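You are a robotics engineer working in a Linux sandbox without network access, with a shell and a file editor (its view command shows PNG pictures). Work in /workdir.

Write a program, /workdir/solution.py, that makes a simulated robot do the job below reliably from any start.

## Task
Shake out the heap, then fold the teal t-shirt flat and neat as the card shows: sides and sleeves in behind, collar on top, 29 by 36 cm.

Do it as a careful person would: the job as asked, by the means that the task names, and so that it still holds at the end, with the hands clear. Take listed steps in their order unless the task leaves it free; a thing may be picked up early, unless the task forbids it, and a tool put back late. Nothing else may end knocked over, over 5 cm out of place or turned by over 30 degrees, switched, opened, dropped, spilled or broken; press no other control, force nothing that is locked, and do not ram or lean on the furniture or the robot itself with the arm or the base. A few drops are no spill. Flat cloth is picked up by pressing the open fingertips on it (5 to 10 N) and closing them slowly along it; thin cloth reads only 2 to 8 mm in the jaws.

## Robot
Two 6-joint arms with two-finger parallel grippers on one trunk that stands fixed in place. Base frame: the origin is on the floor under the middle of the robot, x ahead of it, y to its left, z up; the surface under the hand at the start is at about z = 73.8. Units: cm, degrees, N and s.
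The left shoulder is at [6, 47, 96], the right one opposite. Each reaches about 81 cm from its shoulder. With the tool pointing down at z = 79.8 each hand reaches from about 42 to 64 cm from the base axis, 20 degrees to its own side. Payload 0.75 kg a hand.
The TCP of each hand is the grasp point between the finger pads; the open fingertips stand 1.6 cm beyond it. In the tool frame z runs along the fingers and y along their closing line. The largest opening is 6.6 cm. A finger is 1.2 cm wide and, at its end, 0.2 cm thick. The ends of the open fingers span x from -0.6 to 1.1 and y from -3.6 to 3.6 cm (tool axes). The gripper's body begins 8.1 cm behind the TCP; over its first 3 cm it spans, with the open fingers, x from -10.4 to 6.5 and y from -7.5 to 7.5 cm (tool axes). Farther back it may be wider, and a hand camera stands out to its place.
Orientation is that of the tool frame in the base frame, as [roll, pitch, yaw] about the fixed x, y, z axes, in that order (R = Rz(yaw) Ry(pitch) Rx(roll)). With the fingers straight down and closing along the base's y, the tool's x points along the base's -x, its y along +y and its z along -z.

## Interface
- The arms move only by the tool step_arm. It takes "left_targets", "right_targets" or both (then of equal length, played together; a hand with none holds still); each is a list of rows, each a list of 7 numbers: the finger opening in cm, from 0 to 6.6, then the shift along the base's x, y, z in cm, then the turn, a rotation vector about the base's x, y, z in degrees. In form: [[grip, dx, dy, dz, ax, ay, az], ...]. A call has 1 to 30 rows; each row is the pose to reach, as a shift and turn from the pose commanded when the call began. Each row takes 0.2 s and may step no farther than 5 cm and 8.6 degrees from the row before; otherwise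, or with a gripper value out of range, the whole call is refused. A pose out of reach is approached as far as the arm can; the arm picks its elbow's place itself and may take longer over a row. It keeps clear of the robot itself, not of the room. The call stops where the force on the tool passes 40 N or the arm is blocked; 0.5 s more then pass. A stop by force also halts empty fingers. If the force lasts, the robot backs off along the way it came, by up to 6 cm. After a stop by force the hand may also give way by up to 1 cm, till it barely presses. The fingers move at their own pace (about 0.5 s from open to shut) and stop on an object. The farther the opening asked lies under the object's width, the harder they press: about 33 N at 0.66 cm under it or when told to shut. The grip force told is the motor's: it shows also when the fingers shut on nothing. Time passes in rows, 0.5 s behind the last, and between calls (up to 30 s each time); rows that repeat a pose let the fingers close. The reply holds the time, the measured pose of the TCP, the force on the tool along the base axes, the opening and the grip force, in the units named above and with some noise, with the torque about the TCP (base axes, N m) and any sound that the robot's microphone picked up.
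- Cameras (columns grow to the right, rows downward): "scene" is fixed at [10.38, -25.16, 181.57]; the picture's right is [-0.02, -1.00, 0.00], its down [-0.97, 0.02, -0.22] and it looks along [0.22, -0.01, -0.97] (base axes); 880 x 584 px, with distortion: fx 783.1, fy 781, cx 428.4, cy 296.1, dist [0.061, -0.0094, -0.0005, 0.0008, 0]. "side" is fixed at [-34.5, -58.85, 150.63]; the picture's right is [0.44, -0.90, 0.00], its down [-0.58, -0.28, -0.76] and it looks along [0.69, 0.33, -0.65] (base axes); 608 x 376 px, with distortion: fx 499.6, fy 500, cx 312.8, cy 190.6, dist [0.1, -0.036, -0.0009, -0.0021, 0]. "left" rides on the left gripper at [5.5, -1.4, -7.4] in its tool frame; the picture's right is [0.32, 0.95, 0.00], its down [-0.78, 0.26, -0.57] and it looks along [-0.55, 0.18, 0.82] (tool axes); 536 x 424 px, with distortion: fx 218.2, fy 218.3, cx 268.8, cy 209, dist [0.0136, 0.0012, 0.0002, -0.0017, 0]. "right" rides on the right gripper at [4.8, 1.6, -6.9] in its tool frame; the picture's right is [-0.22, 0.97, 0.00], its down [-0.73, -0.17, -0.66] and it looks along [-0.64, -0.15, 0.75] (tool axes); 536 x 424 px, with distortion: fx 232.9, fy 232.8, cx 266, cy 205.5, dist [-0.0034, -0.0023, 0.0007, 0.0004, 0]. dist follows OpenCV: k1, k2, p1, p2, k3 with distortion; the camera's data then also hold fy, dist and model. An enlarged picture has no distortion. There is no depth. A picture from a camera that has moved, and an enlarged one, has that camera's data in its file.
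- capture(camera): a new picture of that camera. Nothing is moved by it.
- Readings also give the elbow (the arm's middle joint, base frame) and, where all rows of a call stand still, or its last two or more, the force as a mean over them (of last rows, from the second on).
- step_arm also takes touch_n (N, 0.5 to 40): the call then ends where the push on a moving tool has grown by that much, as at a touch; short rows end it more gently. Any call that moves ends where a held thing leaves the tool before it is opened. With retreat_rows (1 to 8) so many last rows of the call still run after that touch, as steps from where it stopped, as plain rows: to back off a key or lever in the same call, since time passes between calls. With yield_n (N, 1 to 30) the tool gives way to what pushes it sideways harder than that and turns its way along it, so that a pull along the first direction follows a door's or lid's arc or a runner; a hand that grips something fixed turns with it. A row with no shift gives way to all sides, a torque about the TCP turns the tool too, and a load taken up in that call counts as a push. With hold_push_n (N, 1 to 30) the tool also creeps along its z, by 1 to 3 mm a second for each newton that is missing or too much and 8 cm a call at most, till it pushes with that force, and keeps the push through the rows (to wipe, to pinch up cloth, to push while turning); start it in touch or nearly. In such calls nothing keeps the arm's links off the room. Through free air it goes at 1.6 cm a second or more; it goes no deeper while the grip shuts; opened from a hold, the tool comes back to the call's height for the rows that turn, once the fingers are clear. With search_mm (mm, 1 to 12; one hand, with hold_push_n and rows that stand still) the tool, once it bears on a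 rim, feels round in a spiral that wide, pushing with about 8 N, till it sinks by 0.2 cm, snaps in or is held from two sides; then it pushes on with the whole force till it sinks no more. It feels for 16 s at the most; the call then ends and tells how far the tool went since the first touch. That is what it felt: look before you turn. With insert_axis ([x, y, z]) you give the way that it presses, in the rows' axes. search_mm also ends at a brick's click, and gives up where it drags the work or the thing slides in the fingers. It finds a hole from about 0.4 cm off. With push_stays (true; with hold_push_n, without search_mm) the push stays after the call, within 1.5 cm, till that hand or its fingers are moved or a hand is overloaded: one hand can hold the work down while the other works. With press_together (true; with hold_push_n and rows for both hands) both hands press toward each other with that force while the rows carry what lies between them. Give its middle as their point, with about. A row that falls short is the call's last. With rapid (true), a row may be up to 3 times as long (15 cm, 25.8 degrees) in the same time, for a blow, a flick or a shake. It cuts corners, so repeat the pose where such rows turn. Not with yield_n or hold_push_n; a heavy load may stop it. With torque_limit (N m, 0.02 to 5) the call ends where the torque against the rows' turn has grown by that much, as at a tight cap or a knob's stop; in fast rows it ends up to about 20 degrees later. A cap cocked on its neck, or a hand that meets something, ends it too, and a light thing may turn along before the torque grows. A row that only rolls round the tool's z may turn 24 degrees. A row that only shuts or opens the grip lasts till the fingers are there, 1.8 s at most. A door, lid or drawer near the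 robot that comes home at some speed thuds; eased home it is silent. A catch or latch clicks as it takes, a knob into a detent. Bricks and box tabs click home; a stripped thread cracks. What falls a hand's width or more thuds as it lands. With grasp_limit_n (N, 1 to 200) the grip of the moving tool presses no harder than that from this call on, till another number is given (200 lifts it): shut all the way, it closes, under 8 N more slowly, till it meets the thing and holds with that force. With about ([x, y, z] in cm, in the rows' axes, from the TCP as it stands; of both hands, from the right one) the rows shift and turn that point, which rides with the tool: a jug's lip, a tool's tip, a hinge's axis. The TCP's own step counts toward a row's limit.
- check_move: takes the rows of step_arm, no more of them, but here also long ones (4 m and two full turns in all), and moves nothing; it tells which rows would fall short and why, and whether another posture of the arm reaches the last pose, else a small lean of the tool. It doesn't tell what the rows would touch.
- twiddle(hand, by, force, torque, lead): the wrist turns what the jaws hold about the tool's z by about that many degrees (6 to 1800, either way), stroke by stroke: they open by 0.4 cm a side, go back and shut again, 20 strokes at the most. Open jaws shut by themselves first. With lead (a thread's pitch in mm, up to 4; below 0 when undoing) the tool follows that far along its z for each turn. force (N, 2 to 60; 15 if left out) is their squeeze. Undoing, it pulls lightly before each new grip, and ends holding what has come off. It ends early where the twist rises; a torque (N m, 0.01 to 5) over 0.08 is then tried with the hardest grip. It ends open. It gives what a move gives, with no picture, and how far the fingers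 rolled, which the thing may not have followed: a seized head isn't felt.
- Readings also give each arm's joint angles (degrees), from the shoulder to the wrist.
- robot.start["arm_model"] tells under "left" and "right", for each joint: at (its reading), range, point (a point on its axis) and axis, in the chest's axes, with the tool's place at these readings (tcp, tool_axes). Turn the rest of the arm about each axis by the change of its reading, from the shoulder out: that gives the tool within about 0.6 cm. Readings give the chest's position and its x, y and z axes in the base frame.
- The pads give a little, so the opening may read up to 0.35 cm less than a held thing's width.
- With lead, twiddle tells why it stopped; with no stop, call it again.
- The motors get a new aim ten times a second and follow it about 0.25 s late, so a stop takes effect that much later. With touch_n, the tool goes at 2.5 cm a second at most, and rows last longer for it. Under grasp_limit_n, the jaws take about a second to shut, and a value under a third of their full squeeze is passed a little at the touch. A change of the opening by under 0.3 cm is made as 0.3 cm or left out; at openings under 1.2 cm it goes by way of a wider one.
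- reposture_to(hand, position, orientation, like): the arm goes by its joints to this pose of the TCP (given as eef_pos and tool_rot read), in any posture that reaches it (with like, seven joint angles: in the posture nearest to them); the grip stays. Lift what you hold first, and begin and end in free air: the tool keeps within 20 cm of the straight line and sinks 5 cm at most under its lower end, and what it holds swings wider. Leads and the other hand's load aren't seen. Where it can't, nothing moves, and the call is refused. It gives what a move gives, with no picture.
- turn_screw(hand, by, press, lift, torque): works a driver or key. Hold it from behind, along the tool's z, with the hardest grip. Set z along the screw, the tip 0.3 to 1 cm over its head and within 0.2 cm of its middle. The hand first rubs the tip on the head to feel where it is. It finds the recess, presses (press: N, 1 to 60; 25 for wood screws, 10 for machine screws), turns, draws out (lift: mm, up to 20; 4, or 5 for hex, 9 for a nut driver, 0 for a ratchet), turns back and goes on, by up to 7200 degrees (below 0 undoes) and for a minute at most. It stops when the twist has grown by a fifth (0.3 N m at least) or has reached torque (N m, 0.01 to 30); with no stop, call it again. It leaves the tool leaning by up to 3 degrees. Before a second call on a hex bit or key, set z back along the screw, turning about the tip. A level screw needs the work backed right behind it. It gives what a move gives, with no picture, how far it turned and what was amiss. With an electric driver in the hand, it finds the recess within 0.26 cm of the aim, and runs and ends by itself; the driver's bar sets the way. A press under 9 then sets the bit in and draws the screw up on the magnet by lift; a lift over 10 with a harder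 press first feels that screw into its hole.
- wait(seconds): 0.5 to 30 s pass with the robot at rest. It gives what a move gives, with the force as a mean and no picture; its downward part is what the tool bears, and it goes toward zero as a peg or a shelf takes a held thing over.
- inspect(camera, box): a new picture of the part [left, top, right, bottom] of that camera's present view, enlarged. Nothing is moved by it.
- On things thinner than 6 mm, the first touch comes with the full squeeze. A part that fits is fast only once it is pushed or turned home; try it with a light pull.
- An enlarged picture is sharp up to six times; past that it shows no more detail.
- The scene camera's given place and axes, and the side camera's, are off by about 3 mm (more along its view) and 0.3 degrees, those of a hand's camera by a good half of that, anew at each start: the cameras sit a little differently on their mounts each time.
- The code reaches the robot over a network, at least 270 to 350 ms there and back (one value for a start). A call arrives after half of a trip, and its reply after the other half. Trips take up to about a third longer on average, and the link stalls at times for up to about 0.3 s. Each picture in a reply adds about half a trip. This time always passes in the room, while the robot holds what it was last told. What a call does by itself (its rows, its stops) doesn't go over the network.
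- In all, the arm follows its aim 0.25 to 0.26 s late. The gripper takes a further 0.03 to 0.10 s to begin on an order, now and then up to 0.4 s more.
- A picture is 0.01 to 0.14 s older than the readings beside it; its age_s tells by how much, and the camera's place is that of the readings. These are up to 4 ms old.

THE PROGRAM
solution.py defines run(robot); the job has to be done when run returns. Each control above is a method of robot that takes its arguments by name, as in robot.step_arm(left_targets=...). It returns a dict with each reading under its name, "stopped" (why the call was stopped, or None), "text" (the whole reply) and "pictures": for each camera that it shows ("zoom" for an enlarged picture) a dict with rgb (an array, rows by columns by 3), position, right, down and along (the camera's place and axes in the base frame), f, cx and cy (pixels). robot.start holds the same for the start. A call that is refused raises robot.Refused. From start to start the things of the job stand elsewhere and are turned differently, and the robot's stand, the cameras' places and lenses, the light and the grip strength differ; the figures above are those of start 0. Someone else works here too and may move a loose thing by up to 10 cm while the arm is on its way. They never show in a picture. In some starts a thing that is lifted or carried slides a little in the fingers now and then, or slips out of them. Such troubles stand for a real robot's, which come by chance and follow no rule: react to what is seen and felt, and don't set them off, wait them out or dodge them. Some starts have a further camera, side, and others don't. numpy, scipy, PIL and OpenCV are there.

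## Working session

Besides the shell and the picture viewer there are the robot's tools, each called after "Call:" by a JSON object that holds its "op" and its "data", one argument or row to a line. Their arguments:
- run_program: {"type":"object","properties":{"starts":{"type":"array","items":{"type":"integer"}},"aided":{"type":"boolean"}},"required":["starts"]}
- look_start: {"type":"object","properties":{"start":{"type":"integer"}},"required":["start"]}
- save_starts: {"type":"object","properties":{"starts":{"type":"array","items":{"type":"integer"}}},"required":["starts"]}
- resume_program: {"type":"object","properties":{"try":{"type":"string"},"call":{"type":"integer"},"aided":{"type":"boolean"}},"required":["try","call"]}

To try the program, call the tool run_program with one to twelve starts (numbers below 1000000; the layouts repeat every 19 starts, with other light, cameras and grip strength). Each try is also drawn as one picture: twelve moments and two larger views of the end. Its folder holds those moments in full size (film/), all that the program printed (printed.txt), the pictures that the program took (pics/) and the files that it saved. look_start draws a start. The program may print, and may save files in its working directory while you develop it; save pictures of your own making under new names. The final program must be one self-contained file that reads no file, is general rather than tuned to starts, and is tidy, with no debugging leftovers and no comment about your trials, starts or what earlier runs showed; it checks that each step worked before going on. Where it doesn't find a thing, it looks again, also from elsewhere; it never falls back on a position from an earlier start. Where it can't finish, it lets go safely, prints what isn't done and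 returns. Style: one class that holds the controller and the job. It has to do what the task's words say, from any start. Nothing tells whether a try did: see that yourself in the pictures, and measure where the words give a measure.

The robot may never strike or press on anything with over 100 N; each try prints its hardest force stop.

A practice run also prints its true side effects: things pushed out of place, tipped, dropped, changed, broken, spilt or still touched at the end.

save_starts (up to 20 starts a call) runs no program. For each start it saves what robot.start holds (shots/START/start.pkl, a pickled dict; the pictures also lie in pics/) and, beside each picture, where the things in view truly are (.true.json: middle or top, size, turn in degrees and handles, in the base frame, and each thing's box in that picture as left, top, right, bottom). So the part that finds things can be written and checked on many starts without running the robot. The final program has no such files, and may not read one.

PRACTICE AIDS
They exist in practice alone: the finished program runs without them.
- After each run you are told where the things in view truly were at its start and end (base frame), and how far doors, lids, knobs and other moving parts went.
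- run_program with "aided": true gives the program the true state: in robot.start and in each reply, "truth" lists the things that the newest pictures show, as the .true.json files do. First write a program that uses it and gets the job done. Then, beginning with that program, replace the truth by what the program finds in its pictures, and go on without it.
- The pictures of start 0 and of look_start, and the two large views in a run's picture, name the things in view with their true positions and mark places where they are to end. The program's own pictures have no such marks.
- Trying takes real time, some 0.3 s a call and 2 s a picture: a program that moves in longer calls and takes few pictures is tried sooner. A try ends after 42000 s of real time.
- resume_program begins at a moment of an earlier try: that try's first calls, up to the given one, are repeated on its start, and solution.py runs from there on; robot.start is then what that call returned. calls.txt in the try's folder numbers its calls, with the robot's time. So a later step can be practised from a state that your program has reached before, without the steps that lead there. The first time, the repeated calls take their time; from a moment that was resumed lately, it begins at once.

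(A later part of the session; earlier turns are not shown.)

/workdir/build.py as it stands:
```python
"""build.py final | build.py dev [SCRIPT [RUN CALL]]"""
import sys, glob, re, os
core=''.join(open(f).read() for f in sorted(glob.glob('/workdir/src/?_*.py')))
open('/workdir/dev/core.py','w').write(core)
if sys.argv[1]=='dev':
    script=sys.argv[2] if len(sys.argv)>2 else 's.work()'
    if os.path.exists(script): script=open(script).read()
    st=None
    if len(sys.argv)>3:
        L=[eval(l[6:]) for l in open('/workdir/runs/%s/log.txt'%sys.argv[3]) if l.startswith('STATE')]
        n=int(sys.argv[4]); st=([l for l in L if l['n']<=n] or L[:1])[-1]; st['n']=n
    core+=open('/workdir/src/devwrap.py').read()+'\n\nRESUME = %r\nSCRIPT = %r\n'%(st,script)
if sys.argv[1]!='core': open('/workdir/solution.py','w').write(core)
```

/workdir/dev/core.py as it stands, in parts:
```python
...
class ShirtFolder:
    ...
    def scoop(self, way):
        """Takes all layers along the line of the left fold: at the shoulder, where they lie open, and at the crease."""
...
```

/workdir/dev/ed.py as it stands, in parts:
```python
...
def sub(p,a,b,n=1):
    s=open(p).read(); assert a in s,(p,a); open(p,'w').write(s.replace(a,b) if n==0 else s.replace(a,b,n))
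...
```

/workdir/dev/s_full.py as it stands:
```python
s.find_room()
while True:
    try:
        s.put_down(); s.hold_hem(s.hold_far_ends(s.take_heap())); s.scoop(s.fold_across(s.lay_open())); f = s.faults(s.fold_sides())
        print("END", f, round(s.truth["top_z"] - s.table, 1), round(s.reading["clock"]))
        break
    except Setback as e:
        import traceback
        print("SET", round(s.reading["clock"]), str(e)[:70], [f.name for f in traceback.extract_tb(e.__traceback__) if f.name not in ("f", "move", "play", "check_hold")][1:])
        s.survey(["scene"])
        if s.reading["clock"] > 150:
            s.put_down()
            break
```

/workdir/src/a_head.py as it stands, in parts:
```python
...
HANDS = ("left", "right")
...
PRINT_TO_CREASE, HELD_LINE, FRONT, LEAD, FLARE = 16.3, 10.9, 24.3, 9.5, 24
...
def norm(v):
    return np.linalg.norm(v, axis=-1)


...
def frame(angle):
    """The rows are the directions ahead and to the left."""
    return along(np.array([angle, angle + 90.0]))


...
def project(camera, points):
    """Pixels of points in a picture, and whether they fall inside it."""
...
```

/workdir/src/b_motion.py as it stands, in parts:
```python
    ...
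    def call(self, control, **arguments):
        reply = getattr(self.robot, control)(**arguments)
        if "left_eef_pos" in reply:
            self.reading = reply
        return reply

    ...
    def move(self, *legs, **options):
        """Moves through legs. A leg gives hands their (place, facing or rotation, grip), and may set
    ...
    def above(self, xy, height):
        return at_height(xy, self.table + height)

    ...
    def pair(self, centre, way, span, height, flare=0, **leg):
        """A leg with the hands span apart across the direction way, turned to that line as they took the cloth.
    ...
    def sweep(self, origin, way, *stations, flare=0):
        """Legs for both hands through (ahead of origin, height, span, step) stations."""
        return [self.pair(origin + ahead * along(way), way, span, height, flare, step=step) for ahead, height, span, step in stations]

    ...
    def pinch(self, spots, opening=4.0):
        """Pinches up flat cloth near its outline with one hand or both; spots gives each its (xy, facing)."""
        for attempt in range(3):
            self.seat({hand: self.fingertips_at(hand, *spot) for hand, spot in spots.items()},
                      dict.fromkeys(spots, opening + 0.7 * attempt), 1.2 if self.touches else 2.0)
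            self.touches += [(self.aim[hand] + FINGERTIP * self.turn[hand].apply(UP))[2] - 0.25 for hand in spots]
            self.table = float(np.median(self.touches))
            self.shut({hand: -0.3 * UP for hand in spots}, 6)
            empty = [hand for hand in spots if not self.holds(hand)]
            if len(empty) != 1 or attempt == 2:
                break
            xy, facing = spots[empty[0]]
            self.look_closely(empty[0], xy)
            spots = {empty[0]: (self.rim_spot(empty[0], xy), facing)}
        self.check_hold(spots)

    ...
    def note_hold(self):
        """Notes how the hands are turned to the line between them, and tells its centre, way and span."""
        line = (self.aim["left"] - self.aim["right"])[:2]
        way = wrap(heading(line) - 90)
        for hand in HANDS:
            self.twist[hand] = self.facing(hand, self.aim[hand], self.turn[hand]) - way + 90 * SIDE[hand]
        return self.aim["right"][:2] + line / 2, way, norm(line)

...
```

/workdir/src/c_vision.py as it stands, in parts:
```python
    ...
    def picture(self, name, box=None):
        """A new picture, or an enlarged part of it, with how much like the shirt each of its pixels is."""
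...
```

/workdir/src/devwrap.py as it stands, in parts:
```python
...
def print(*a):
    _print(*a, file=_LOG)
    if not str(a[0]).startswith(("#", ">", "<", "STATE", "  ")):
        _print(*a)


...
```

```bash
cd /workdir && cat src/devwrap.py; cat dev/ed.py; cat dev/s_lay.py; cat dev/t_dry.py; cat st.sh lg.sh; ls runs | tail -20; nproc; free -g
```

```text
import time as _time, pickle as _pickle


_LOG = open("log.txt", "w", buffering=1)
_print = print


def print(*a):
    _print(*a, file=_LOG)
    if not str(a[0]).startswith(("#", ">", "<", "STATE", "  ")):
        _print(*a)


def to_px(xy):
    return tuple(int(round(v)) for v in ((MAP_CORNER - np.asarray(xy)[:2]) * MAP_SCALE)[::-1])


class Dev(ShirtFolder):
    KEEP = ("table", "touches", "grey", "camera_skew", "edges", "card", "twist")

    def __init__(s, robot):
        s.n, s.t0, s.truth, s.robot, s.im = 0, _time.time(), None, robot, None
        s.note(robot.start)
        if "left_eef_pos" not in robot.start:
            robot.start.update(robot.wait(seconds=0.5)); s.n += 1
        super().__init__(robot)

    def restore(s, st):
        s.n += st.pop("n")
        s.__dict__.update(st); s.card = np.array(s.card); s.edges = np.array(s.edges); s.camera_skew = {h: np.array(v) for h, v in s.camera_skew.items()}
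        s.map_table()
        for h in HANDS:
            w = s.reading[h + "_gripper_width"]; s.grip[h] = 0 if w < 1.3 else min(OPEN, w)

    def state(s):
        plain = lambda v: {k: plain(x) for k, x in v.items()} if isinstance(v, dict) else None if v is None else np.round(v, 3).tolist()
        print("STATE", {"n": s.n, **{k: plain(getattr(s, k)) for k in s.KEEP}})

    def note(s, r):
        for t in r.get("truth") or []:
            if "shirt" in t["name"]:
                s.truth = t

    def call(s, name, **k):
        t = _time.time()
        r = super().call(name, **k)
        s.n += 1
        s.note(r)
        msg = "#%d %s %.0f/%.0f" % (s.n, k.get("camera", name), _time.time() - t, _time.time() - s.t0)
        if "left_eef_pos" in r:
            msg += " t=%.1f" % r["clock"]
            for h in HANDS:
                if h + "_targets" in k:
                    f = lambda v: " ".join("%.1f" % x for x in v)
                    msg += " | %s [%s] e[%s] F[%s] w%.2f g%.0f" % (h[0], f(r[h + "_eef_pos"]), f(r[h + "_eef_pos"] - s.aim[h] - k[h + "_targets"][-1][1:4]), f(r[h + "_force"]), r[h + "_gripper_width"], r[h + "_grip_force"])
        if name in ("capture", "inspect"):
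            key = k["camera"] if name == "capture" else "zoom"
            _pickle.dump(({k: v for k, v in s.reading.items() if k not in ("pictures", "text")}, s.truth, {k: getattr(s, k) for k in s.KEEP},
                          {**r["pictures"][key], "rgb": cv2.imencode(".jpg", r["pictures"][key]["rgb"][..., ::-1], [1, 96, cv2.IMWRITE_JPEG_SAMPLING_FACTOR, cv2.IMWRITE_JPEG_SAMPLING_FACTOR_444])[1]}),
                         open("cap_%03d_%s.pkl" % (s.n, key), "wb"))
        extra = [l for l in r["text"].split("\n") if not l.startswith(("left_", "right_", "chest", "clock", "taken", "stops so far", "left joints", "right joints"))]
        print(msg, *(["!!"] + extra if any(extra) else []))
        return r

    def survey(s, *a, **k):
        super().survey(*a, **k)
        s.im = s.colours[..., ::-1].copy(); s.imname = "dbg_%03d.jpg" % s.n
        for m, c in ((s.shirt, (0, 255, 255)), (s.on_table > 0, (0, 0, 255)), (s.off_card < 0, (0, 0, 255))):
            cv2.drawContours(s.im, cv2.findContours(m.astype(np.uint8), cv2.RETR_LIST, cv2.CHAIN_APPROX_NONE)[0], -1, c, 1)
        if s.truth:
            print("   TRUTH", s.truth["own_corners"], "neck", s.truth["neck"], "open", s.truth["lies_open"], "top", s.truth["top_z"])
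            for name, p in zip("HhSsN", s.truth["own_corners"] + [s.truth["neck"]]):
                cv2.circle(s.im, to_px(p), 2, (255, 0, 255), -1); cv2.putText(s.im, name, to_px(p), 0, 0.5, (255, 0, 255), 1)
        cv2.imwrite(s.imname, s.im)
        s.state()

    def mark(s, pts, colour=(0, 0, 255), closed=None):
        if s.im is None:
            return
        if closed is None:
            for p in pts:
                cv2.circle(s.im, to_px(p), 5, colour, 1)
        else:
            cv2.polylines(s.im, [np.array([to_px(p) for p in pts])], closed, colour, 1)
        cv2.imwrite(s.imname, s.im)

    def corner(s, cost):
        out = super().corner(cost); s.mark([out], (255, 255, 255)); print("< corner", out.round(1).tolist())
        return out

    def seat(s, poses, *a, **k):
        s.mark([p + FINGERTIP * R.apply(UP) for p, R in poses.values()])
        return super().seat(poses, *a, **k)

    def shut(s, shifts, rows, **k):
        return super().shut(shifts, rows, **k)


def _trace(name):
    def f(s, *a, **k):
        short = lambda v: np.round(v, 2).tolist() if isinstance(v, (np.ndarray, float)) and np.size(v) < 9 else [short(x) for x in v] if isinstance(v, (tuple, list)) else {k: short(x) for k, x in v.items()} if isinstance(v, dict) and len(v) < 9 else v if isinstance(v, (str, int, bool, np.bool_, type(None))) else "."
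        if name not in QUIET:
            print(">", name, *short(a))
        out = getattr(ShirtFolder, name)(s, *a, **k)
        if out is not None:
            print("<", name, short(out))
        return out
    setattr(Dev, name, f)


QUIET = ("tension", "best_place", "offset_seen", "reach_of_cloth", "note_hold", "find_print", "is_hem", "find_tip")
for _n in [n for n in vars(ShirtFolder) if n not in vars(Dev) and not n.startswith("_") and n not in "shows_print posture rows_needed measured_pose adopt_pose azimuth facing reaches tilts track move play above lookout withdraw pair fingertips_at shut holds check_hold span picture view align find_edge find_card map_table find_shirt let_go sweep drape look_at_front lay_sides_ rim_spot inside take reach_of_cloth".split()]:
    _trace(_n)


def run(robot):
    s = Dev(robot)
    if RESUME:
        s.restore(RESUME)
    try:
        exec(SCRIPT, {**globals(), "s": s})
    except Exception as e:
        import traceback
        print("  ", traceback.format_exc())
        print("EXC", repr(e)[:200], [f.name for f in traceback.extract_tb(e.__traceback__) if f.name != "f"][2:])
A,B,C,D,F,Z,W=('/workdir/src/'+n for n in ('a_head.py','b_motion.py','c_vision.py','d_unfold.py','e_fold.py','z_tail.py','devwrap.py'))
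def sub(p,a,b,n=1):
    s=open(p).read(); assert a in s,(p,a); open(p,'w').write(s.replace(a,b) if n==0 else s.replace(a,b,n))
def cut(p,start,end,new):
    s=open(p).read(); a=s.index(start); b=s.index(end,a+1) if end else len(s); open(p,'w').write(s[:a]+new+s[b:])
def lay(s, edge, way, span, twist=0, drop=0, drag=0, low=0):
    def leg(ahead, height, span, step, tw=1.0, dr=1.0, aside=0.0):
        s.twist["left"] = base + twist * tw
        leg = s.pair(edge + [ahead, aside] @ frame(way), way, span, height, step=step)
        for h in HANDS:
            leg[h] = leg[h][0] - SIDE[h] * drop * dr / 2 * UP, leg[h][1]
        return leg
    base = s.twist["left"]; F = 24
    s.move(leg(4, 35, span, 7), *[leg(-9, h, span, 7, aside=drag) for h in (55, 51, 57)], {"rows": 2})
    s.move(leg(-9, 51, span, 4, aside=drag), leg(3, 45.5, span, 4, aside=drag), leg(16, 37, span, 4, aside=drag),
           *([leg(19, 34, span, 3, dr=0.5)] if drag or drop else []), leg(50 - F, F + 3, span, 3, dr=0),
           leg(11.5, 14, span, 3.5, 0.7, 0), leg(0, 3, span - 1, 2.5, 0, 0))
    print("> lay", twist, drop, drag); s.survey(["scene"], 1.5)
    o, w = s.find_print(way + 90) or (edge, way)
    print("LAY", twist, drop, drag, [round(s.reach_of_cloth(o + a * along(way), w), 1) for a in (-4, 0, 4, 8, 12)])
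import sys,glob,os,time,runpy; sys.path.insert(0,'/workdir/dev')
import mock2, numpy as np
os.makedirs('/tmp/mock',exist_ok=True); os.chdir('/tmp/mock'); os.system('rm -f *')
G=runpy.run_path('/workdir/solution.py'); globals().update({k:v for k,v in G.items() if k[0]!='_' and k!='print'})
ROOMS={1:((47,-2),(53.6,-35,35)),13:((40,-.5),(44.3,-44.4,35)),15:((37,0),(32.3,-45,45)),5:((49,.5),(43.6,-36.9,44)),9:((46,-1),(31.8,-36.9,68.6)),35:((43,1.5),(56.8,-40,26)),0:((39,2),(47,-46,40))}
for k,(edge,card) in ROOMS.items():
    class T(Dev):
        def best_place(s,*a):
            s.bp=super().best_place(*a); out.append((s.bp[0].tolist(),float(s.bp[1]))); return s.bp
        def survey(s,*a,**k): s.shirt=s.known=s.lettering=np.ones(MAP_SHAPE,bool)
        def rim_spot(s,hand,xy,d=0): return xy-[0,2]
        def offset_seen(s,hand,xy): return np.zeros(2)
        def find_print(s,way):
            s.k+=1
            return (s.bp[0]+(19 if s.k<2 else -16.5)*along(s.bp[1]),s.bp[1])
        def reach_of_cloth(s,start,way):
            d=abs(wrap(way-s.bp[1])); return 16.5 if d<10 else 17 if d>170 else 24
    out=[]; s=T(mock2.Mock('0')); s.k=0; p0=[18,0]+edge[1]*along(edge[0]-90); s.edges,s.card=[np.append(p0+d,edge[0]-a) for d,a in ((0,0),(67*along(edge[0]),90),(68*along(edge[0]-90),180))],np.array(card); s.map_table(); s.move(*s.withdraw())
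    s.look_closely('right',np.array([40,10.])); s.move(*s.withdraw()); s.look_closely('left',np.array([31,-12.])); s.move(*s.withdraw())
    s.find_tip=lambda h: s.aim[OTHER[h]][:2]-[27,0]; s.inside=lambda t:t; s.picture=lambda n:dict(s.robot.pics['scene'],teal=np.ones((999,999)),**{k:np.array(s.robot.pics['scene'][k]) for k in ('position','right','down','along')})
    s.pinch({'right':(np.array([36,-12.]),45.)})
    for h,L in (('right',45),('left',75),('right',75)): s.dangle(h); out.append((s.aim[h]-[0,0,s.table]).round().tolist()); s.take_lowest(h,L)
    s.put_down()
    s.take({'left':np.array([70,33.]),'right':np.array([40,-20.])})
    way,ends=s.spread(62,55); out.append([e.tolist() for e in ends.values()])
    s.let_go(1.,['left']); s.take({'left':np.array([40,5.])})
    s.change_hands(); s.spread(58,55); s.let_go(1.,['right']); s.take({'right':np.array([50,-20.])}); s.spread(55,55); s.let_go(1.)
    s.take({h:s.bp[0]+[2,21.5*SIDE[h]]@frame(s.bp[1]) for h in HANDS})
    s.scoop(s.fold_across(s.lay_open())); s.k+=1; s.fold_sides()
    print(k,out,round(s.reading['clock']))
#!/bin/bash
# stage summary
for r in $(ls -d runs/$1_* | sort -t t -k3 -n); do echo -n "${r##*start}: "; awk '/^#/{split($1,a,"#"); n=a[2]} /^> (take_heap|spread|change_hands|lay_open|fold_across|scoop|fold_sides|look_closely|hang_out)/{printf "%s@%s ", substr($2,1,6), n} /^< (dangle|hang_out|is_hem)/{printf "[%s] ", $3} /^SET/{printf "SET "} /^END/{printf "END "}' $r/log.txt; echo; done
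#!/bin/bash
grep -v -e STATE -e '^  File' -e '^    ' runs/$1/log.txt | cut -c1-${2:-200}
036_start8
037_start8
038_start8
039_start8
040_start8
041_start8
042_start8
043_start8
044_start1
044_start10
044_start14
044_start16
044_start17
044_start19
044_start22
044_start24
044_start26
044_start31
044_start34
044_start9
2
               total        used        free      shared  buff/cache   available
Mem:               3           0           3           0           0           3
Swap:              0           0           0
```

View /workdir/start0/pics/000_scene.png

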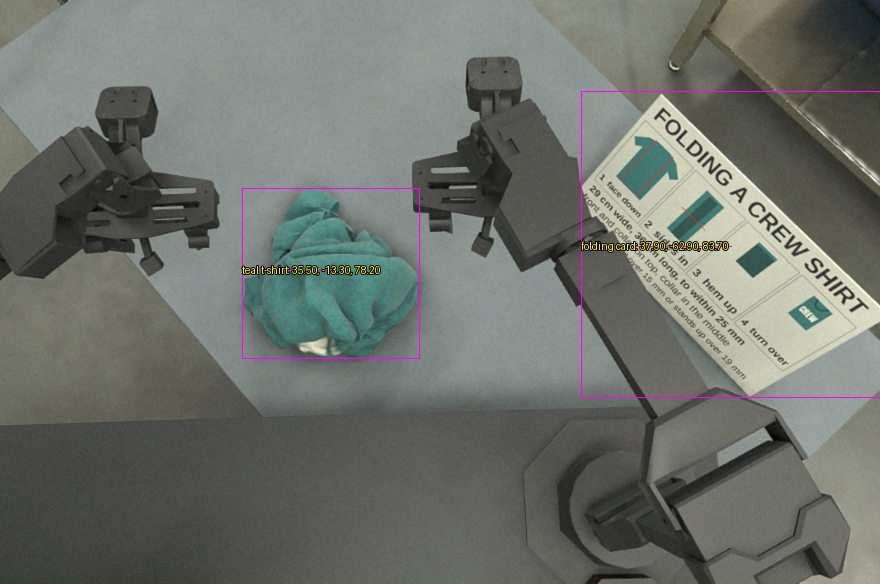

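```bash
cd /workdir && for r in runs/044_*; do echo -n "${r##*start}: "; grep STATE $r/log.txt | tail -1 | python3 -c "
import sys,numpy as np
d=eval(sys.stdin.read()[6:]); print(np.round(d['touches'],1).tolist(), 'med',round(np.median(d['touches']),2),'p25',round(np.percentile(d['touches'],25),2))"; done; cat dev/mock2.py | head -80; grep -h "card" runs/044_start22/*.txt | head -3; ls runs/044_start22 | head -20
```

```text
1: [75.1, 74.1, 74.7, 73.6, 74.5, 73.7, 74.6, 73.6, 73.7, 73.6] med 73.91 p25 73.65
10: [75.9, 75.0, 75.1, 75.0] med 75.06 p25 75.01
14: [74.3, 75.5, 74.4, 74.2, 74.2, 74.1, 74.5, 74.2, 74.7, 74.3] med 74.33 p25 74.19
16: [73.5, 74.4, 73.3, 73.0, 72.9, 74.7, 73.4, 74.0, 72.8] med 73.39 p25 73.02
17: [73.7, 74.3, 74.1, 73.5, 73.6, 73.5, 73.8, 73.7, 73.7] med 73.68 p25 73.56
19: [73.2, 73.9, 73.7, 73.5] med 73.62 p25 73.46
22: [75.5, 75.0, 75.9, 75.0, 75.1, 75.0, 76.5, 75.2, 76.6, 75.7, 75.7] med 75.54 p25 75.08
24: [74.6, 74.0, 74.3, 73.9, 74.3, 74.9, 73.9, 74.6, 74.0, 74.5] med 74.33 p25 74.01
26: [73.7, 74.0, 73.7, 74.1, 73.9, 74.0, 74.0, 73.9, 73.8, 73.7, 73.8, 74.3] med 73.87 p25 73.78
31: [73.9, 74.2, 74.1, 74.7, 74.7, 74.2, 74.0, 73.9, 74.0, 74.0, 74.5, 73.9, 74.5, 74.1, 74.7, 74.0] med 74.12 p25 73.96
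34: [74.4, 75.2, 74.3, 74.3, 75.4, 74.8, 75.3, 75.5] med 75.01 p25 74.36
9: [73.5, 73.6, 73.2, 73.8, 73.0, 73.3, 73.1, 73.5, 73.5, 73.3, 74.2, 74.2] med 73.5 p25 73.26
"""kinematic dry run: mock2.py START | mock2.py RUN CALL (pictures replayed from that run, from that call on)"""
import sys, json, glob, re, pickle, os, runpy, numpy as np, cv2
sys.path.insert(0,'/workdir/dev')
import lib
from scipy.spatial.transform import Rotation as Rot
def cap(f):
    rd,truth,st,cam=pickle.load(open(f,'rb')); cam['rgb']=cv2.imdecode(cam['rgb'],1)[...,::-1].copy(); return rd,truth,st,cam
class Mock:
    class Refused(Exception): pass
    def __init__(s,run,call=0):
        s.st=pickle.load(open('/workdir/shots/%d/start.pkl'%(int(run.split('start')[-1])%38),'rb')); s.pics=s.st['pictures']
        s.caps=[f for f in sorted(glob.glob('/workdir/runs/%s/cap_*.pkl'%run)) if int(f.split('cap_')[1][:3])>int(call)]
        if s.caps and int(call): s.st.update(cap(s.caps[0])[0])
        s.start=s.st; s.b=lib.Base(s)
    def step_arm(s,rapid=False,**k):
        s.st=dict(s.st,text=''); f=3 if rapid else 1
        for h in('left','right'):
            rows=k.get(h+'_targets')
            if not rows: continue
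            assert len(rows)<=30
            p0=np.array(s.st[h+'_eef_pos']); R0=Rot.from_euler('xyz',s.st[h+'_tool_rot'],degrees=True); pp,Rp=p0,R0
            for i,r in enumerate(rows):
                assert 0<=r[0]<=6.6
                p=p0+r[1:4]; R=Rot.from_rotvec(r[4:],degrees=True)*R0
                assert np.linalg.norm(p-pp)<=5*f and np.degrees((R*Rp.inv()).magnitude())<=8.6*f,(h,i,r)
                q=s.b.joints(h,p,R)
                if q is None or q[1]>70 or q[1]<-104 or not 8<q[4]<126 or abs(q[5])>175 or abs(q[3])>120: print('   MOCK short',h,i,p.round(1),None if q is None else q.round())
                pp,Rp=p,R
            if 'hold_push_n' in k: p[2]=75.65
            s.st[h+'_eef_pos']=[round(float(v),2) for v in p]; s.st[h+'_tool_rot']=list(R.as_euler('xyz',degrees=True)); s.st[h+'_gripper_width']=max(r[0],.3); n=len(rows)
            q=s.b.joints(h,p,R)
            if q is not None: u=np.radians(q[1]+11.3); s.st[h+'_elbow']=list(s.b.shoulder[h]+30.6*np.array([*(np.sin(u)*lib.along(q[0])),np.cos(u)]))
        sp=np.linalg.norm(np.array(s.st['left_eef_pos'])-s.st['right_eef_pos']); s.st['right_force']=[0,10*(sp>80),0]
        s.st['clock']+=.2*n+.85
        return s.st
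    def wait(s,seconds): return s.st
    def inspect(s,camera,box):
        s.pics['zoom']=s.pics[camera]; return s.capture('zoom')
    def capture(s,camera):
        truth=None
        for i,f in enumerate(s.caps):
            if f.endswith(camera+'.pkl'): _,truth,_,s.pics[camera]=cap(f); s.caps=s.caps[i+1:]; break
        return dict(text='',stopped=None,pictures={camera:s.pics[camera]},truth=[truth] if truth else None)
if __name__=='__main__':
    os.system('rm -rf /tmp/mock'); os.makedirs('/tmp/mock',exist_ok=True); os.chdir('/tmp/mock')
    runpy.run_path('/workdir/solution.py')['run'](Mock(*sys.argv[1:]))
STATE {'n': 8, 'table': 73.8, 'touches': [], 'grey': {'scene': [0.007, -0.085], 'left': [-0.056, -0.042], 'right': [0.027, 0.006]}, 'camera_skew': {'left': [0.0, 0.0, 0.0], 'right': [0.0, 0.0, 0.0]}, 'edges': [[17.653, 0.36, 44.0], [69.445, 50.375, -46.0], [66.279, -49.994, 224.0]], 'card': [48.1, -45.6, 32.4], 'twist': {'left': 0.0, 'right': 0.0}}
STATE {'n': 19, 'table': 73.8, 'touches': [], 'grey': {'scene': [0.007, -0.085], 'left': [-0.056, -0.042], 'right': [0.027, 0.006]}, 'camera_skew': {'left': [0.0, 0.0, 0.0], 'right': [0.0, 0.0, 0.0]}, 'edges': [[17.653, 0.36, 44.0], [69.445, 50.375, -46.0], [66.279, -49.994, 224.0]], 'card': [48.1, -45.6, 32.4], 'twist': {'left': 0.0, 'right': 0.0}}
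STATE {'n': 31, 'table': 75.536, 'touches': [75.536], 'grey': {'scene': [0.007, -0.085], 'left': [-0.056, -0.042], 'right': [0.027, 0.006]}, 'camera_skew': {'left': [0.0, 0.0, 0.0], 'right': [0.0, 0.0, 0.0]}, 'edges': [[17.653, 0.36, 44.0], [69.445, 50.375, -46.0], [66.279, -49.994, 224.0]], 'card': [48.1, -45.6, 32.4], 'twist': {'left': 0.0, 'right': 0.0}}
calls.txt
cap_002_scene.pkl
cap_003_left.pkl
cap_005_scene.pkl
cap_006_scene.pkl
cap_007_left.pkl
cap_008_right.pkl
cap_010_right.pkl
cap_017_left.pkl
cap_019_scene.pkl
cap_021_left.pkl
cap_029_right.pkl
cap_031_scene.pkl
cap_033_right.pkl
cap_047_scene.pkl
cap_048_left.pkl
cap_049_right.pkl
cap_051_left.pkl
cap_052_right.pkl
cap_070_scene.pkl
```

```bash
cd /workdir && python3 - <<'E'
import sys; sys.path.insert(0,'dev')
from ed import *
sub(B,"[2] - 0.25 for hand in spots]","[2] - 0.15 for hand in spots]")
sub(B,"float(np.median(self.touches))","float(np.percentile(self.touches, 25))")
sub('/workdir/dev/t_dry.py',"    s.scoop(s.fold_across","    s.tension=lambda: 10*(norm(s.aim['left']-s.aim['right'])>46)\n    s.scoop(s.fold_across")
E
python3 build.py dev dev/s_full.py && python3 dev/t_dry.py 2>&1 | cut -c1-400 | tail -20
```

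```text
1 [[34.0, -9.0, 82.0], [34.0, 9.0, 82.0], [34.0, -9.0, 82.0], ([37.0, -5.0], -4.0), [[70.25, 32.0], [67.75, -24.0]], ([37.0, -5.0], -4.0), ([37.0, -5.0], -4.0), ([26.0, -5.0], 6.0), ([64.0, 1.0], 16.0), ([35.0, -9.0], -4.0)] 422
13 [[34.0, -9.0, 82.0], [36.0, 7.0, 80.0], [34.0, -9.0, 82.0], ([38.0, -10.0], -6.0), [[69.25, 28.25], [63.5, -40.75]], ([38.0, -10.0], -6.0), ([38.0, -10.0], -6.0), ([27.0, -10.0], 8.0), ([65.0, -2.0], 18.0), ([35.0, -9.0], -4.0)] 419
15 [[34.0, -9.0, 82.0], [36.0, 6.0, 79.0], [34.0, -9.0, 82.0], ([39.0, -12.0], -4.0), [[69.25, 28.25], [66.25, -40.0]], ([39.0, -12.0], -4.0), ([39.0, -12.0], -4.0), ([27.0, -10.0], 8.0), ([65.0, -3.0], 18.0), ([35.0, -9.0], -4.0)] 420
5 [[34.0, -9.0, 82.0], [34.0, 8.0, 82.0], [34.0, -9.0, 82.0], ([38.0, -7.0], -2.0), [[70.25, 32.0], [70.0, -33.75]], ([38.0, -7.0], -2.0), ([38.0, -7.0], -2.0), ([27.0, -9.0], 8.0), ([65.0, -1.0], 16.0), ([35.0, -8.0], -4.0)] 421
9 [[34.0, -9.0, 82.0], [34.0, 9.0, 82.0], [34.0, -9.0, 82.0], ([39.0, -4.0], -6.0), [[70.25, 32.0], [66.0, -36.5]], ([39.0, -4.0], -6.0), ([39.0, -4.0], -6.0), ([27.0, -10.0], 8.0), ([65.0, 0.0], 16.0), ([35.0, -9.0], -4.0)] 420
35 [[34.0, -9.0, 82.0], [37.0, 7.0, 79.0], [34.0, -9.0, 82.0], ([40.0, -9.0], -6.0), [[69.75, 30.0], [69.5, -29.25]], ([40.0, -9.0], -6.0), ([40.0, -9.0], -6.0), ([27.0, -10.0], 8.0), ([65.0, -3.0], 18.0), ([35.0, -9.0], -4.0)] 422
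0 [[34.0, -9.0, 82.0], [38.0, 5.0, 77.0], [34.0, -9.0, 82.0], ([40.0, -12.0], -6.0), [[69.0, 27.5], [66.5, -41.75]], ([40.0, -12.0], -6.0), ([40.0, -12.0], -6.0), ([27.0, -10.0], 8.0), ([65.0, -4.0], 20.0), ([35.0, -11.0], -2.0)] 421
```

```bash
cd /workdir && cat dev/parcel.py; python3 dev/stereo2.py 044 2>&1 | tail; ./st.sh 044
```

```text
"""parcel.py RUNNO...: rectified parcels with 29x36 box"""
import sys,pickle,glob,re; sys.path.insert(0,'/workdir/dev')
from core import *
def cap(f):
    rd,truth,st,cam=pickle.load(open(f,'rb')); cam['rgb']=cv2.imdecode(cam['rgb'],1)
    for k in ("position","right","down","along"): cam[k]=np.asarray(cam[k],float)
    return st,cam,truth
def top(f,o,w,h,b):
    st,cam,tr=cap(f); g=o+np.moveaxis(np.mgrid[-24:21:.125,-b:b:.125],0,-1)@frame(w)
    return cv2.remap(cam['rgb'],project(cam,at_height(g,st['table']+h))[0].astype(np.float32),None,cv2.INTER_CUBIC)
out=[]
for P in [p for r in sys.argv[1:] for p in sorted(glob.glob('/workdir/runs/%s*/'%r),key=lambda p:int(p.split('start')[-1][:-1]))]:
    F={}; stage=None
    for l in open(P+'log.txt'):
        m=re.match(r'#(\d+) scene',l)
        if m: n=int(m[1])
        if l.startswith('> ') and l.split()[1] in('scoop','measure','fold_across','lay_open','fold_sides','take_heap'): stage=l.split()[1]
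        if l.startswith('< find_print'): F[stage]=(P+'cap_%03d_scene.pkl'%n,*eval(l[13:]))
        if l.startswith('END') and 'scoop' in F:
            a,b=top(*F['scoop'],.8,30),top(*F['measure'],2.3,21); cv2.rectangle(b,(52,32),(284,320),(0,0,255),1)
            v=np.hstack([a,b]); cv2.putText(v,P.split('/')[-2]+' '+l.strip()[:44],(3,16),0,.55,(0,0,0),3); cv2.putText(v,P.split('/')[-2]+' '+l.strip()[:44],(3,16),0,.55,(0,255,255),1); out.append(v)
while len(out)%2: out.append(out[0]*0)
cv2.imwrite('/workdir/view/a.png',np.vstack([np.hstack(out[i:i+2]) for i in range(0,len(out),2)]))
1: take_h@5 [56.5] [77.5] spread@42 hang_o@42 [74.66] [False] spread@62 hang_o@62 [57.96] [False] spread@81 hang_o@81 [80.32] [False] spread@103 hang_o@103 [57.96] [False] SET 
9: take_h@5 [44.5] [71.0] spread@43 hang_o@43 [80.32] [False] spread@65 hang_o@65 [62.89] [True] lay_op@84 hang_o@84 [47.09] change@92 look_c@105 hang_o@113 [51.09] fold_a@126 look_c@133 scoop@144 fold_s@156 END 
10: take_h@5 [40.5] [66.5] [68.0] [69.0] spread@62 hang_o@62 [71.89] [False] SET 
14: take_h@5 [36.5] [75.5] spread@37 hang_o@37 [66.99] [False] spread@56 hang_o@56 [62.89] [True] lay_op@75 hang_o@75 [51.09] change@84 hang_o@99 [47.09] fold_a@111 scoop@121 fold_s@133 END 
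16: take_h@5 [34.0] [75.5] spread@40 hang_o@40 [72.68] [True] look_c@58 lay_op@66 hang_o@66 [51.09] change@75 hang_o@90 [51.09] fold_a@103 scoop@113 fold_s@125 END 
17: take_h@5 [39.5] [71.5] spread@43 hang_o@43 [74.57] [False] spread@65 hang_o@65 [74.03] [True] lay_op@84 hang_o@84 [47.09] fold_a@96 look_c@103 scoop@114 fold_s@126 END 
19: take_h@5 [39.5] [73.5] spread@46 hang_o@46 [70.7] [False] SET take_h@58 [46.5] [71.5] spread@93 hang_o@93 [74.57] [False] SET 
22: take_h@5 [28.5] [75.0] spread@37 hang_o@37 [78.32] [False] spread@60 hang_o@60 [74.03] [True] lay_op@79 hang_o@79 [51.09] change@88 look_c@103 hang_o@111 [47.09] fold_a@123 scoop@133 fold_s@143 END 
24: take_h@5 [63.5] [65.0] look_c@32 [76.0] spread@53 hang_o@53 [79.4] [False] look_c@74 spread@84 hang_o@84 [74.03] [False] spread@105 hang_o@105 [57.96] [False] spread@123 hang_o@123 [74.03] [False] SET 
26: take_h@5 [59.5] [75.0] spread@44 hang_o@44 [78.32] [False] spread@63 hang_o@63 [68.23] [False] spread@83 hang_o@83 [62.89] [True] lay_op@100 hang_o@100 [60.15] spread@125 hang_o@125 [68.02] [False] spread@147 hang_o@147 [80.32] [False] SET 
31: take_h@5 [37.5] [77.5] spread@37 hang_o@37 [74.66] [False] SET take_h@49 [59.5] [75.0] spread@88 hang_o@88 [72.19] [False] spread@106 hang_o@106 [57.96] [True] lay_op@122 hang_o@122 [65.26] spread@145 hang_o@145 [71.63] [False] spread@164 hang_o@164 [80.32] [False] spread@186 hang_o@186 [68.23] [False] spread@206 hang_o@206 [74.03] [False] SET 
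34: take_h@5 [40.0] [72.0] spread@43 hang_o@43 [75.1] [True] lay_op@64 hang_o@64 [47.09] change@72 hang_o@85 [47.09] fold_a@97 scoop@107 fold_s@119 END 
```

View /workdir/view/a.png

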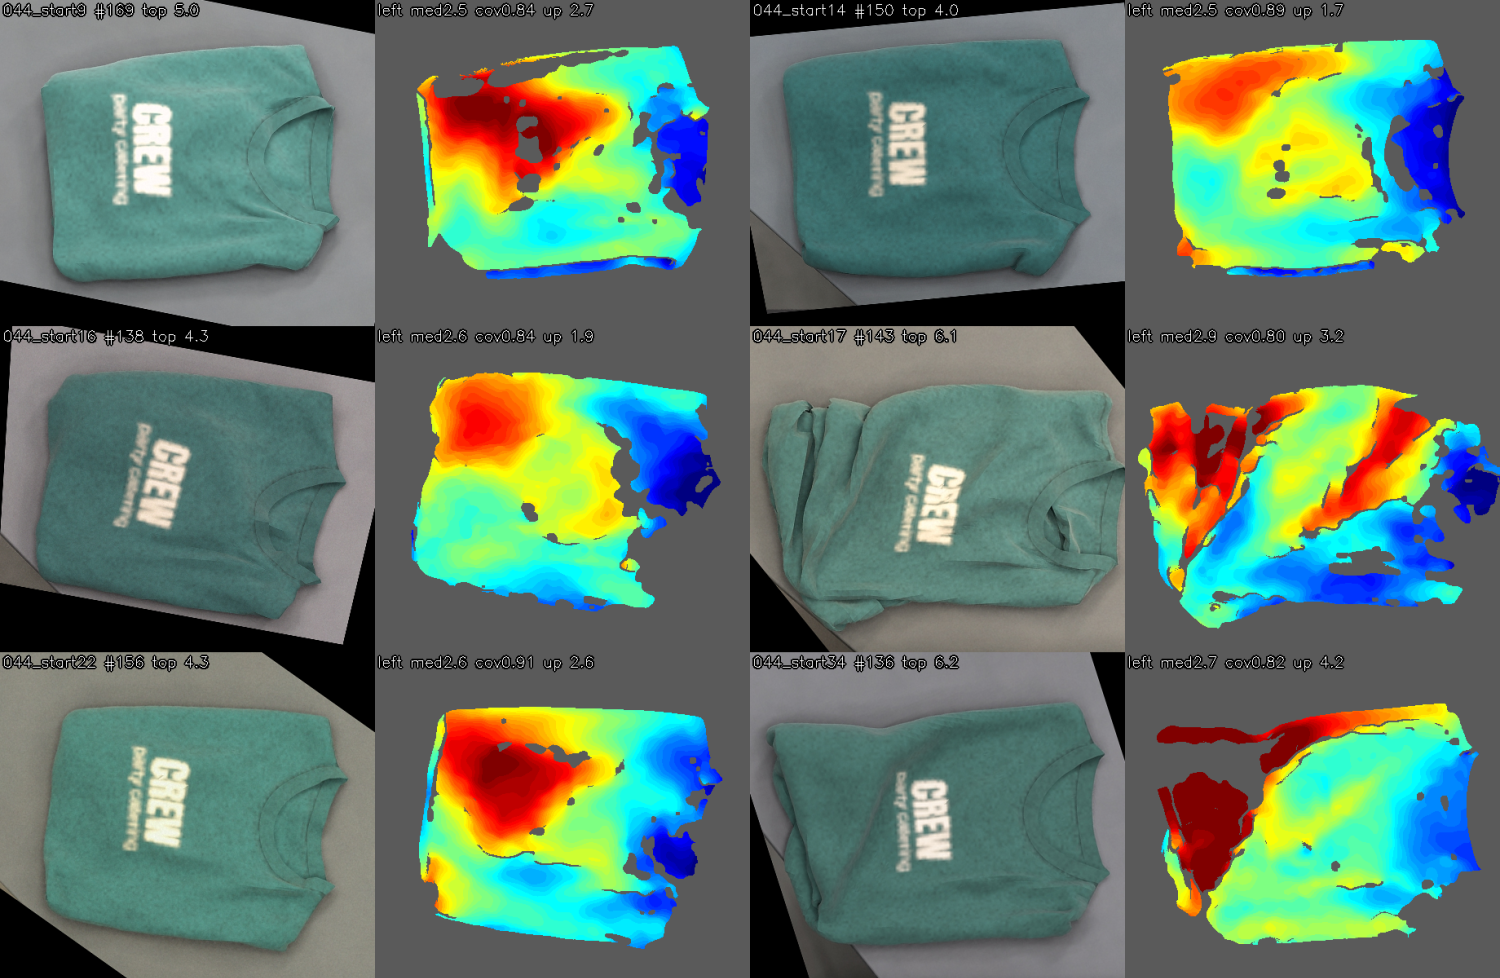

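```bash
cd /workdir && ls shots/22/pics shots/16/pics shots/9/pics shots/14/pics | tr '\n' ' '; cat dev/stereo2.py; cat dev/s_st.py; ./lg.sh 044_start22 220 | sed -n '/> scoop/,$p'; grep -n . runs/044_start22/calls.txt | sed -n '130,146p' | cut -c1-150
```

```text
shots/14/pics: 000_left.json 000_left.png 000_left.true.json 000_right.json 000_right.png 000_right.true.json 000_scene.json 000_scene.png 000_scene.true.json 000_side.json 000_side.png 000_side.true.json  shots/16/pics: 000_left.json 000_left.png 000_left.true.json 000_right.json 000_right.png 000_right.true.json 000_scene.json 000_scene.png 000_scene.true.json 000_side.json 000_side.png 000_side.true.json  shots/22/pics: 000_left.json 000_left.png 000_left.true.json 000_right.json 000_right.png 000_right.true.json 000_scene.json 000_scene.png 000_scene.true.json 000_side.json 000_side.png 000_side.true.json  shots/9/pics: 000_left.json 000_left.png 000_left.true.json 000_right.json 000_right.png 000_right.true.json 000_scene.json 000_scene.png 000_scene.true.json 000_side.json 000_side.png 000_side.true.json """stereo2.py RUNNO...: height maps of parcels"""
import sys,pickle,glob,re,time; sys.path.insert(0,'/workdir/dev')
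from core import *
def cap(f):
    rd,truth,st,cam=pickle.load(open(f,'rb')); cam['rgb']=cv2.imdecode(cam['rgb'],1)[...,::-1].copy()
    for k in ("position","right","down","along"): cam[k]=np.asarray(cam[k],float)
    return st,cam,truth
def top(cam,pts): return cv2.remap(cam['rgb'],project(cam,pts)[0].astype(np.float32),None,cv2.INTER_CUBIC)
def tex(t):
    l=np.log(t[...,1].astype(np.float32)+4); d=cv2.GaussianBlur(l,(0,0),1)-cv2.GaussianBlur(l,(0,0),3.5); return d/np.sqrt(cv2.GaussianBlur(d*d,(0,0),5)+1e-6)
def turned(cam,r):
    R=Rotation.from_rotvec(r,degrees=True); return dict(cam,**{k:R.apply(cam[k]) for k in('right','down','along')})
def hmap(a,b,g,table,mask):
    b=turned_to_match(b,a,at_height(g,table+2.5)[::-1,::-1],mask[::-1,::-1]); hs=np.arange(-.5,7,.1); M=[]
    S=np.array([cv2.GaussianBlur(tex(top(a,at_height(g,table+h)))*tex(top(b,at_height(g,table+h))),(0,0),6) for h in hs])
    H=hs[S.argmax(0)].astype(np.float32); ok=(S.max(0)>.3)&mask
    ok&=(cv2.dilate(H,np.ones((3,3)))-cv2.erode(H,np.ones((3,3))))<.35
    n,lab,stt,_=cv2.connectedComponentsWithStats(ok.astype(np.uint8),connectivity=4); ok&=stt[lab,4]>700
    return np.where(ok,H,np.nan),len(M)
def paint(H):
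    v=cv2.applyColorMap(np.clip(np.nan_to_num((H-np.nanmedian(H)+2.5)*51),0,255).astype(np.uint8),cv2.COLORMAP_JET); v[np.isnan(H)]=90; return v
def txt(v,t):
    for c,w in(((0,0,0),3),((255,255,255),1)): cv2.putText(v,t,(3,18),0,.6,c,w)
    return v
if __name__=='__main__':
  rows=[]; both='-s' in sys.argv
  for P in [p for r in sys.argv[1:] for p in sorted(glob.glob('/workdir/runs/%s*/'%r),key=lambda p:int(p.split('start')[-1][:-1]))]:
    Z={}
    for l in open(P+'log.txt'):
        m=re.match(r'#(\d+) (\w+) .* times; it has',l)
        if not m: continue
        Z[m[2]]=cap(P+'cap_%03d_zoom.pkl'%int(m[1]))
        if m[2]!='left': continue
        st,a,tr=Z['scene']; table=st['table']; d=a['along']+a['right']*(a['rgb'].shape[1]/2-a['cx'])/a['f']+a['down']*(a['rgb'].shape[0]/2-a['cy'])/a['f']
        c=(a['position']+d*(table+2-a['position'][2])/d[2])[:2]
        g=c+np.moveaxis(np.mgrid[20:-20:-.1,23:-23:-.1],0,-1); T=top(a,at_height(g,table+2.5))
        mask=ndimage.binary_fill_holes(largest(tints(T)[0]<st['grey']['scene'][0]-.24))
        row=[txt(T[...,::-1].copy(),P.split('/')[-2]+' #'+m[1]+(' top %.1f'%(tr['top_z']-table) if tr else ''))]
        for k in ('side','left') if both else ('left',):
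            H,n=hmap(a,Z.get(k,Z['left'])[1],g,table,mask); row.append(txt(paint(H),'%s med%.1f cov%.2f up %.1f'%(k if k in Z else '-',np.nanmedian(H),np.isfinite(H).sum()/mask.sum(),np.nanpercentile(H,99.7)-np.nanmedian(H))))
        rows.append(np.hstack(row)); Z={}
  C=1 if both or len(rows)<2 else 2
  while len(rows)%C: rows.append(rows[0]*0)
  v=np.vstack([np.hstack(rows[i:i+C]) for i in range(0,len(rows),C)]); f=min(1,1500/max(v.shape))
  cv2.imwrite('/workdir/view/a.png',cv2.resize(v,None,fx=f,fy=f,interpolation=cv2.INTER_AREA))
def zoom(s, name, pts):
    cam = s.picture(name); px = s.view(cam, pts)[0]; H, W = cam["rgb"].shape[:2]
    s.call("inspect", camera=name, box=[int(v) for v in np.clip([*px.min(0) - 12, *px.max(0) + 12], 0, [W, H, W, H])])
def stereo(s, hands=["left"]):
    pts = s.above(GRID[s.shirt], 2); c = pts.mean(0)[:2]
    print("> stereo"); zoom(s, "scene", pts)
    try: zoom(s, "side", pts)
    except Exception: pass
    legs = {}
    for h in hands:
        f = s.azimuth(h, c)
        legs[h] = s.above(c - 26 * along(f), 44), attitude(f, 17), OPEN
    s.move(legs, {"rows": 2})
    for h in hands: zoom(s, h, pts)
> scoop 18.0
#134 scene 1/4089
#135 left 1/4090
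#136 right 1/4091
   TRUTH [[44.9, -33.8, 76.1], [29.8, 11.2, 75.1], [34.1, 20.4, 73.1], [58.9, -31.4, 75.2]] neck [36.0, -16.3, 75.4] open 0.51 top 79.2
< find_print [[52.41, -8.93], 23.0]
#137 step_arm 3/4094 t=329.3 | l [60.7 8.4 80.5] e[-0.4 -0.0 -0.5] F[0.2 -0.4 2.1] w4.54 g0 | r [33.6 -3.5 82.1] e[-0.3 0.6 0.1] F[1.0 0.3 0.7] w6.60 g0
#138 left 1/4094
< offset_seen [0.0, -0.4]
#139 right 1/4095
< offset_seen [-0.4, 0.6]
#140 step_arm 5/4100 t=331.9 | l [60.8 8.4 77.8] e[-0.4 0.3 -0.2] F[-3.1 2.7 6.8] w4.54 g0 | r [33.2 -2.9 79.0] e[-0.3 0.6 0.1] F[0.2 -0.6 0.7] w6.60 g0
#141 step_arm 23/4123 t=334.4 | l [61.1 8.1 77.8] e[0.0 0.0 0.0] F[-3.9 2.9 6.8] w4.54 g0 | r [33.7 -3.5 77.3] e[0.2 -0.0 -1.7] F[-3.9 -6.0 12.6] w6.60 g0
#142 step_arm 35/4158 t=337.9 | l [61.1 7.6 77.8] e[-0.0 -0.5 0.1] F[-2.4 0.1 6.4] w0.70 g5 | r [36.4 -2.1 77.0] e[0.0 0.2 0.1] F[-0.3 0.6 6.5] w0.61 g15
#143 step_arm 20/4178 t=339.9 | l [60.4 7.9 79.6] e[-0.7 0.3 -3.2] F[0.3 -2.2 -2.3] w0.38 g33 | r [36.3 -2.9 80.2] e[-0.1 -0.8 -1.8] F[0.7 -0.2 -2.3] w0.46 g33
> fold_sides
< note_hold [[48.77, 2.73], -68.41, 26.52]
#144 step_arm 26/4205 t=342.8 | l [61.8 6.7 107.2] e[-0.5 -1.4 -3.3] F[-3.6 -1.2 -1.8] w0.38 g33 | r [36.6 -2.7 108.6] e[1.3 -0.0 -1.9] F[3.6 1.4 -1.9] w0.46 g33
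< best_place [[35.0, -9.0], -4.0]
> lay_sides [35.0, -9.0] -4.0 29.02 {'left': 25.2, 'right': 23.9}
#145 step_arm 46/4251 t=348.8 | l [60.1 3.2 102.4] e[-0.6 -0.5 -1.3] F[-4.0 2.4 -2.7] w0.34 g33 | r [60.0 -24.5 102.0] e[-0.1 0.8 -0.4] F[0.7 2.2 0.0] w0.43 g33
#146 step_arm 34/4285 t=352.3 | l [34.9 4.8 78.1] e[-0.1 -0.2 -0.4] F[3.7 -7.9 4.6] w0.34 g33 | r [35.4 -22.4 78.9] e[-0.2 0.7 0.4] F[2.0 5.8 -1.1] w0.45 g33
#147 scene 5/4290
   TRUTH [[44.1, -20.2, 75.2], [45.7, -18.5, 76.0], [48.5, -14.5, 75.7], [39.5, -15.1, 75.1]] neck [45.9, -26.1, 75.9] open 0.28 top 79.8
< lay_sides {'left': -0.5, 'right': 0.8}
#148 step_arm 42/4332 t=358.4 | l [48.0 44.3 118.9] e[0.0 0.3 -0.6] F[-3.2 -0.9 -2.0] w6.58 g0 | r [47.7 -51.3 119.0] e[-0.3 0.7 -0.6] F[-3.9 0.1 -3.6] w6.57 g0 !! right hand out of reach, approached as far as the arm ca
< fold_sides 86.0
> faults 86.0
> measure 86.0
#149 scene 1/4333
#150 left 1/4333
#151 right 1/4334
   TRUTH [[40.8, -16.6, 75.2], [42.6, -14.8, 75.9], [45.8, -11.5, 75.7], [36.8, -11.1, 75.1]] neck [42.0, -22.5, 75.3] open 0.29 top 79.8
< find_print [[45.89, -4.9], 84.0]
< measure [29.43, 36.2, 2.13, 1.4]
> relief
#152 scene 1/4335
#153 scene 1/4336 !! 1.93 times; it has an f, cx and cy of its own
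#154 step_arm 1/4337 t=363.7 | l [29.0 15.2 119.3] e[0.4 -0.0 -0.2] F[-0.8 1.6 -2.0] w6.58 g0
#155 left 1/4338
#156 left 1/4339 !! 1.81 times; it has an f, cx and cy of its own
< relief 2.6
#157 step_arm 2/4342 t=367.8 | l [48.3 44.2 119.0] e[0.3 0.2 -0.5] F[-3.0 -1.2 -2.7] w6.58 g0
< faults ['its collar is 2.1 cm off the middle', 'a part stands up']
END ['its collar is 2.1 cm off the middle', 'a part stands up'] 4.3 368
130:130 307.5 s step_arm
131:131 312.0 s step_arm
132:132 318.6 s step_arm
133:133 322.8 s step_arm
134:134 323.1 s capture
135:135 323.7 s capture
136:136 324.3 s capture
137:137 329.3 s step_arm
138:138 329.6 s capture
139:139 330.2 s capture
140:140 331.9 s step_arm
141:141 334.4 s step_arm
142:142 337.9 s step_arm
143:143 339.9 s step_arm
144:144 342.8 s step_arm
145:145 348.8 s step_arm
146:146 352.3 s step_arm
```

```bash
cd /workdir && cat > dev/s_x.py <<'E'
def snap(s, edge, way, sides=("scene", "side")):
    pts = s.above(edge + np.array([[-4, 23], [-4, -23], [36, 23], [36, -23]]) @ frame(way), 2)
    for name in sides:
        cam = CAMS.setdefault(name, None) or s.picture(name); CAMS[name] = cam
        px = project(cam, pts)[0]; H, W = cam["rgb"].shape[:2]
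        s.call("inspect", camera=name, box=[int(v) for v in np.clip([*px.min(0), *px.max(0)], 0, [W, H, W, H])])
CAMS = {}
def go(s, *st):
    """stations: (ahead or (left,right), height or (left,right), dspan, flare, step[, aside])"""
    legs = []
    for t in st:
        if isinstance(t, int): legs.append({"rows": t}); continue
        a, h, d, fl, step, aside = (*t, 0)[:6]
        a, h = np.broadcast_to(a, 2), np.broadcast_to(h, 2)
        legs.append({hand: s.pair(s.edge + [a[i], aside] @ frame(s.way), s.way, s.span + d, h[i], fl)[hand] for i, hand in enumerate(HANDS)} | {"step": step})
    s.move(*legs)
def begin(s, fl=FLARE, extra=2.5):
    centre, way, rest = s.note_hold(); s.span = rest + extra; s.edge, s.way = np.array([35.0, -9.0]), -4.0
    s.move(*s.sweep(centre, way, (0, 12, rest + 1, 3), (0, 35, s.span, 6), flare=fl))
    go(s, *[(-9, h, 0, fl, 7) for h in (55, 51, 57)], 2)
def pic(s): snap(s, s.edge, s.way)
E
cat dev/s_x.py > /tmp/s.py; cat >> /tmp/s.py <<'E'
begin(s); s.picture("side")
go(s, (-9, 51, 0, 24, 4), (3, 45.5, 0, 24, 4)); pic(s)
go(s, (16, 37, 0, 24, 4)); pic(s)
go(s, ((24.8, 26.1), (28.2, 26.9), 0, 24, 3)); pic(s)
go(s, ((18, 19.5), (21, 20.5), 0, 18, 3.5)); pic(s)
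go(s, ((10.7, 12.6), 14, 0, 12, 3.5), ((-1, 1.6), 3, -1, 0, 2.5)); pic(s)
E
python3 build.py dev /tmp/s.py 044_start22 143 && python3 dev/mock2.py 044_start22 143 | tail -5; tail -3 /tmp/mock/log.txt | cut -c1-200
```

```text
#161 step_arm 0/0 t=367.1 | l [35.0 5.4 78.5] e[0.0 -0.0 0.0] F[3.7 -7.9 4.6] w0.30 g33 | r [35.6 -23.4 78.5] e[0.0 0.0 0.0] F[0.0 0.0 0.0] w0.30 g33
#162 scene 0/0
#163 side 0/0
```

Call:
{"op": "resume_program", "data": {
  "try": "044_start22",
  "call": 143,
  "aided": true
}}

```text
start 22: the program ran to its end; ended at 365 s after 21 calls; force stops 0; side effects: crew shirt is still touched; picture: runs/045_start22/film.png
truly, at the start (base frame, cm): teal t-shirt middle [38.3, -3.2, 79.4], its own corners (two of the hem, then the upper outer ends) [[31.3, 3.0, 75.4], [40.4, -2.7, 75.1], [23.7, -6.1, 76.1], [37.9, 5.9, 75.1]], the middle of its top edge [43.6, -13.3, 75.4], 12% lying open
truly, at the end (base frame, cm): teal t-shirt middle [45.0, -8.0, 76.7], its own corners (two of the hem, then the upper outer ends) [[44.6, -19.6, 75.2], [44.9, -19.1, 75.5], [46.8, -13.9, 76.4], [46.6, -12.5, 75.1]], the middle of its top edge [44.5, -26.7, 75.4], 28% lying open; folding card middle [36.0, -61.6, 84.8], turned -149.0 degrees
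```

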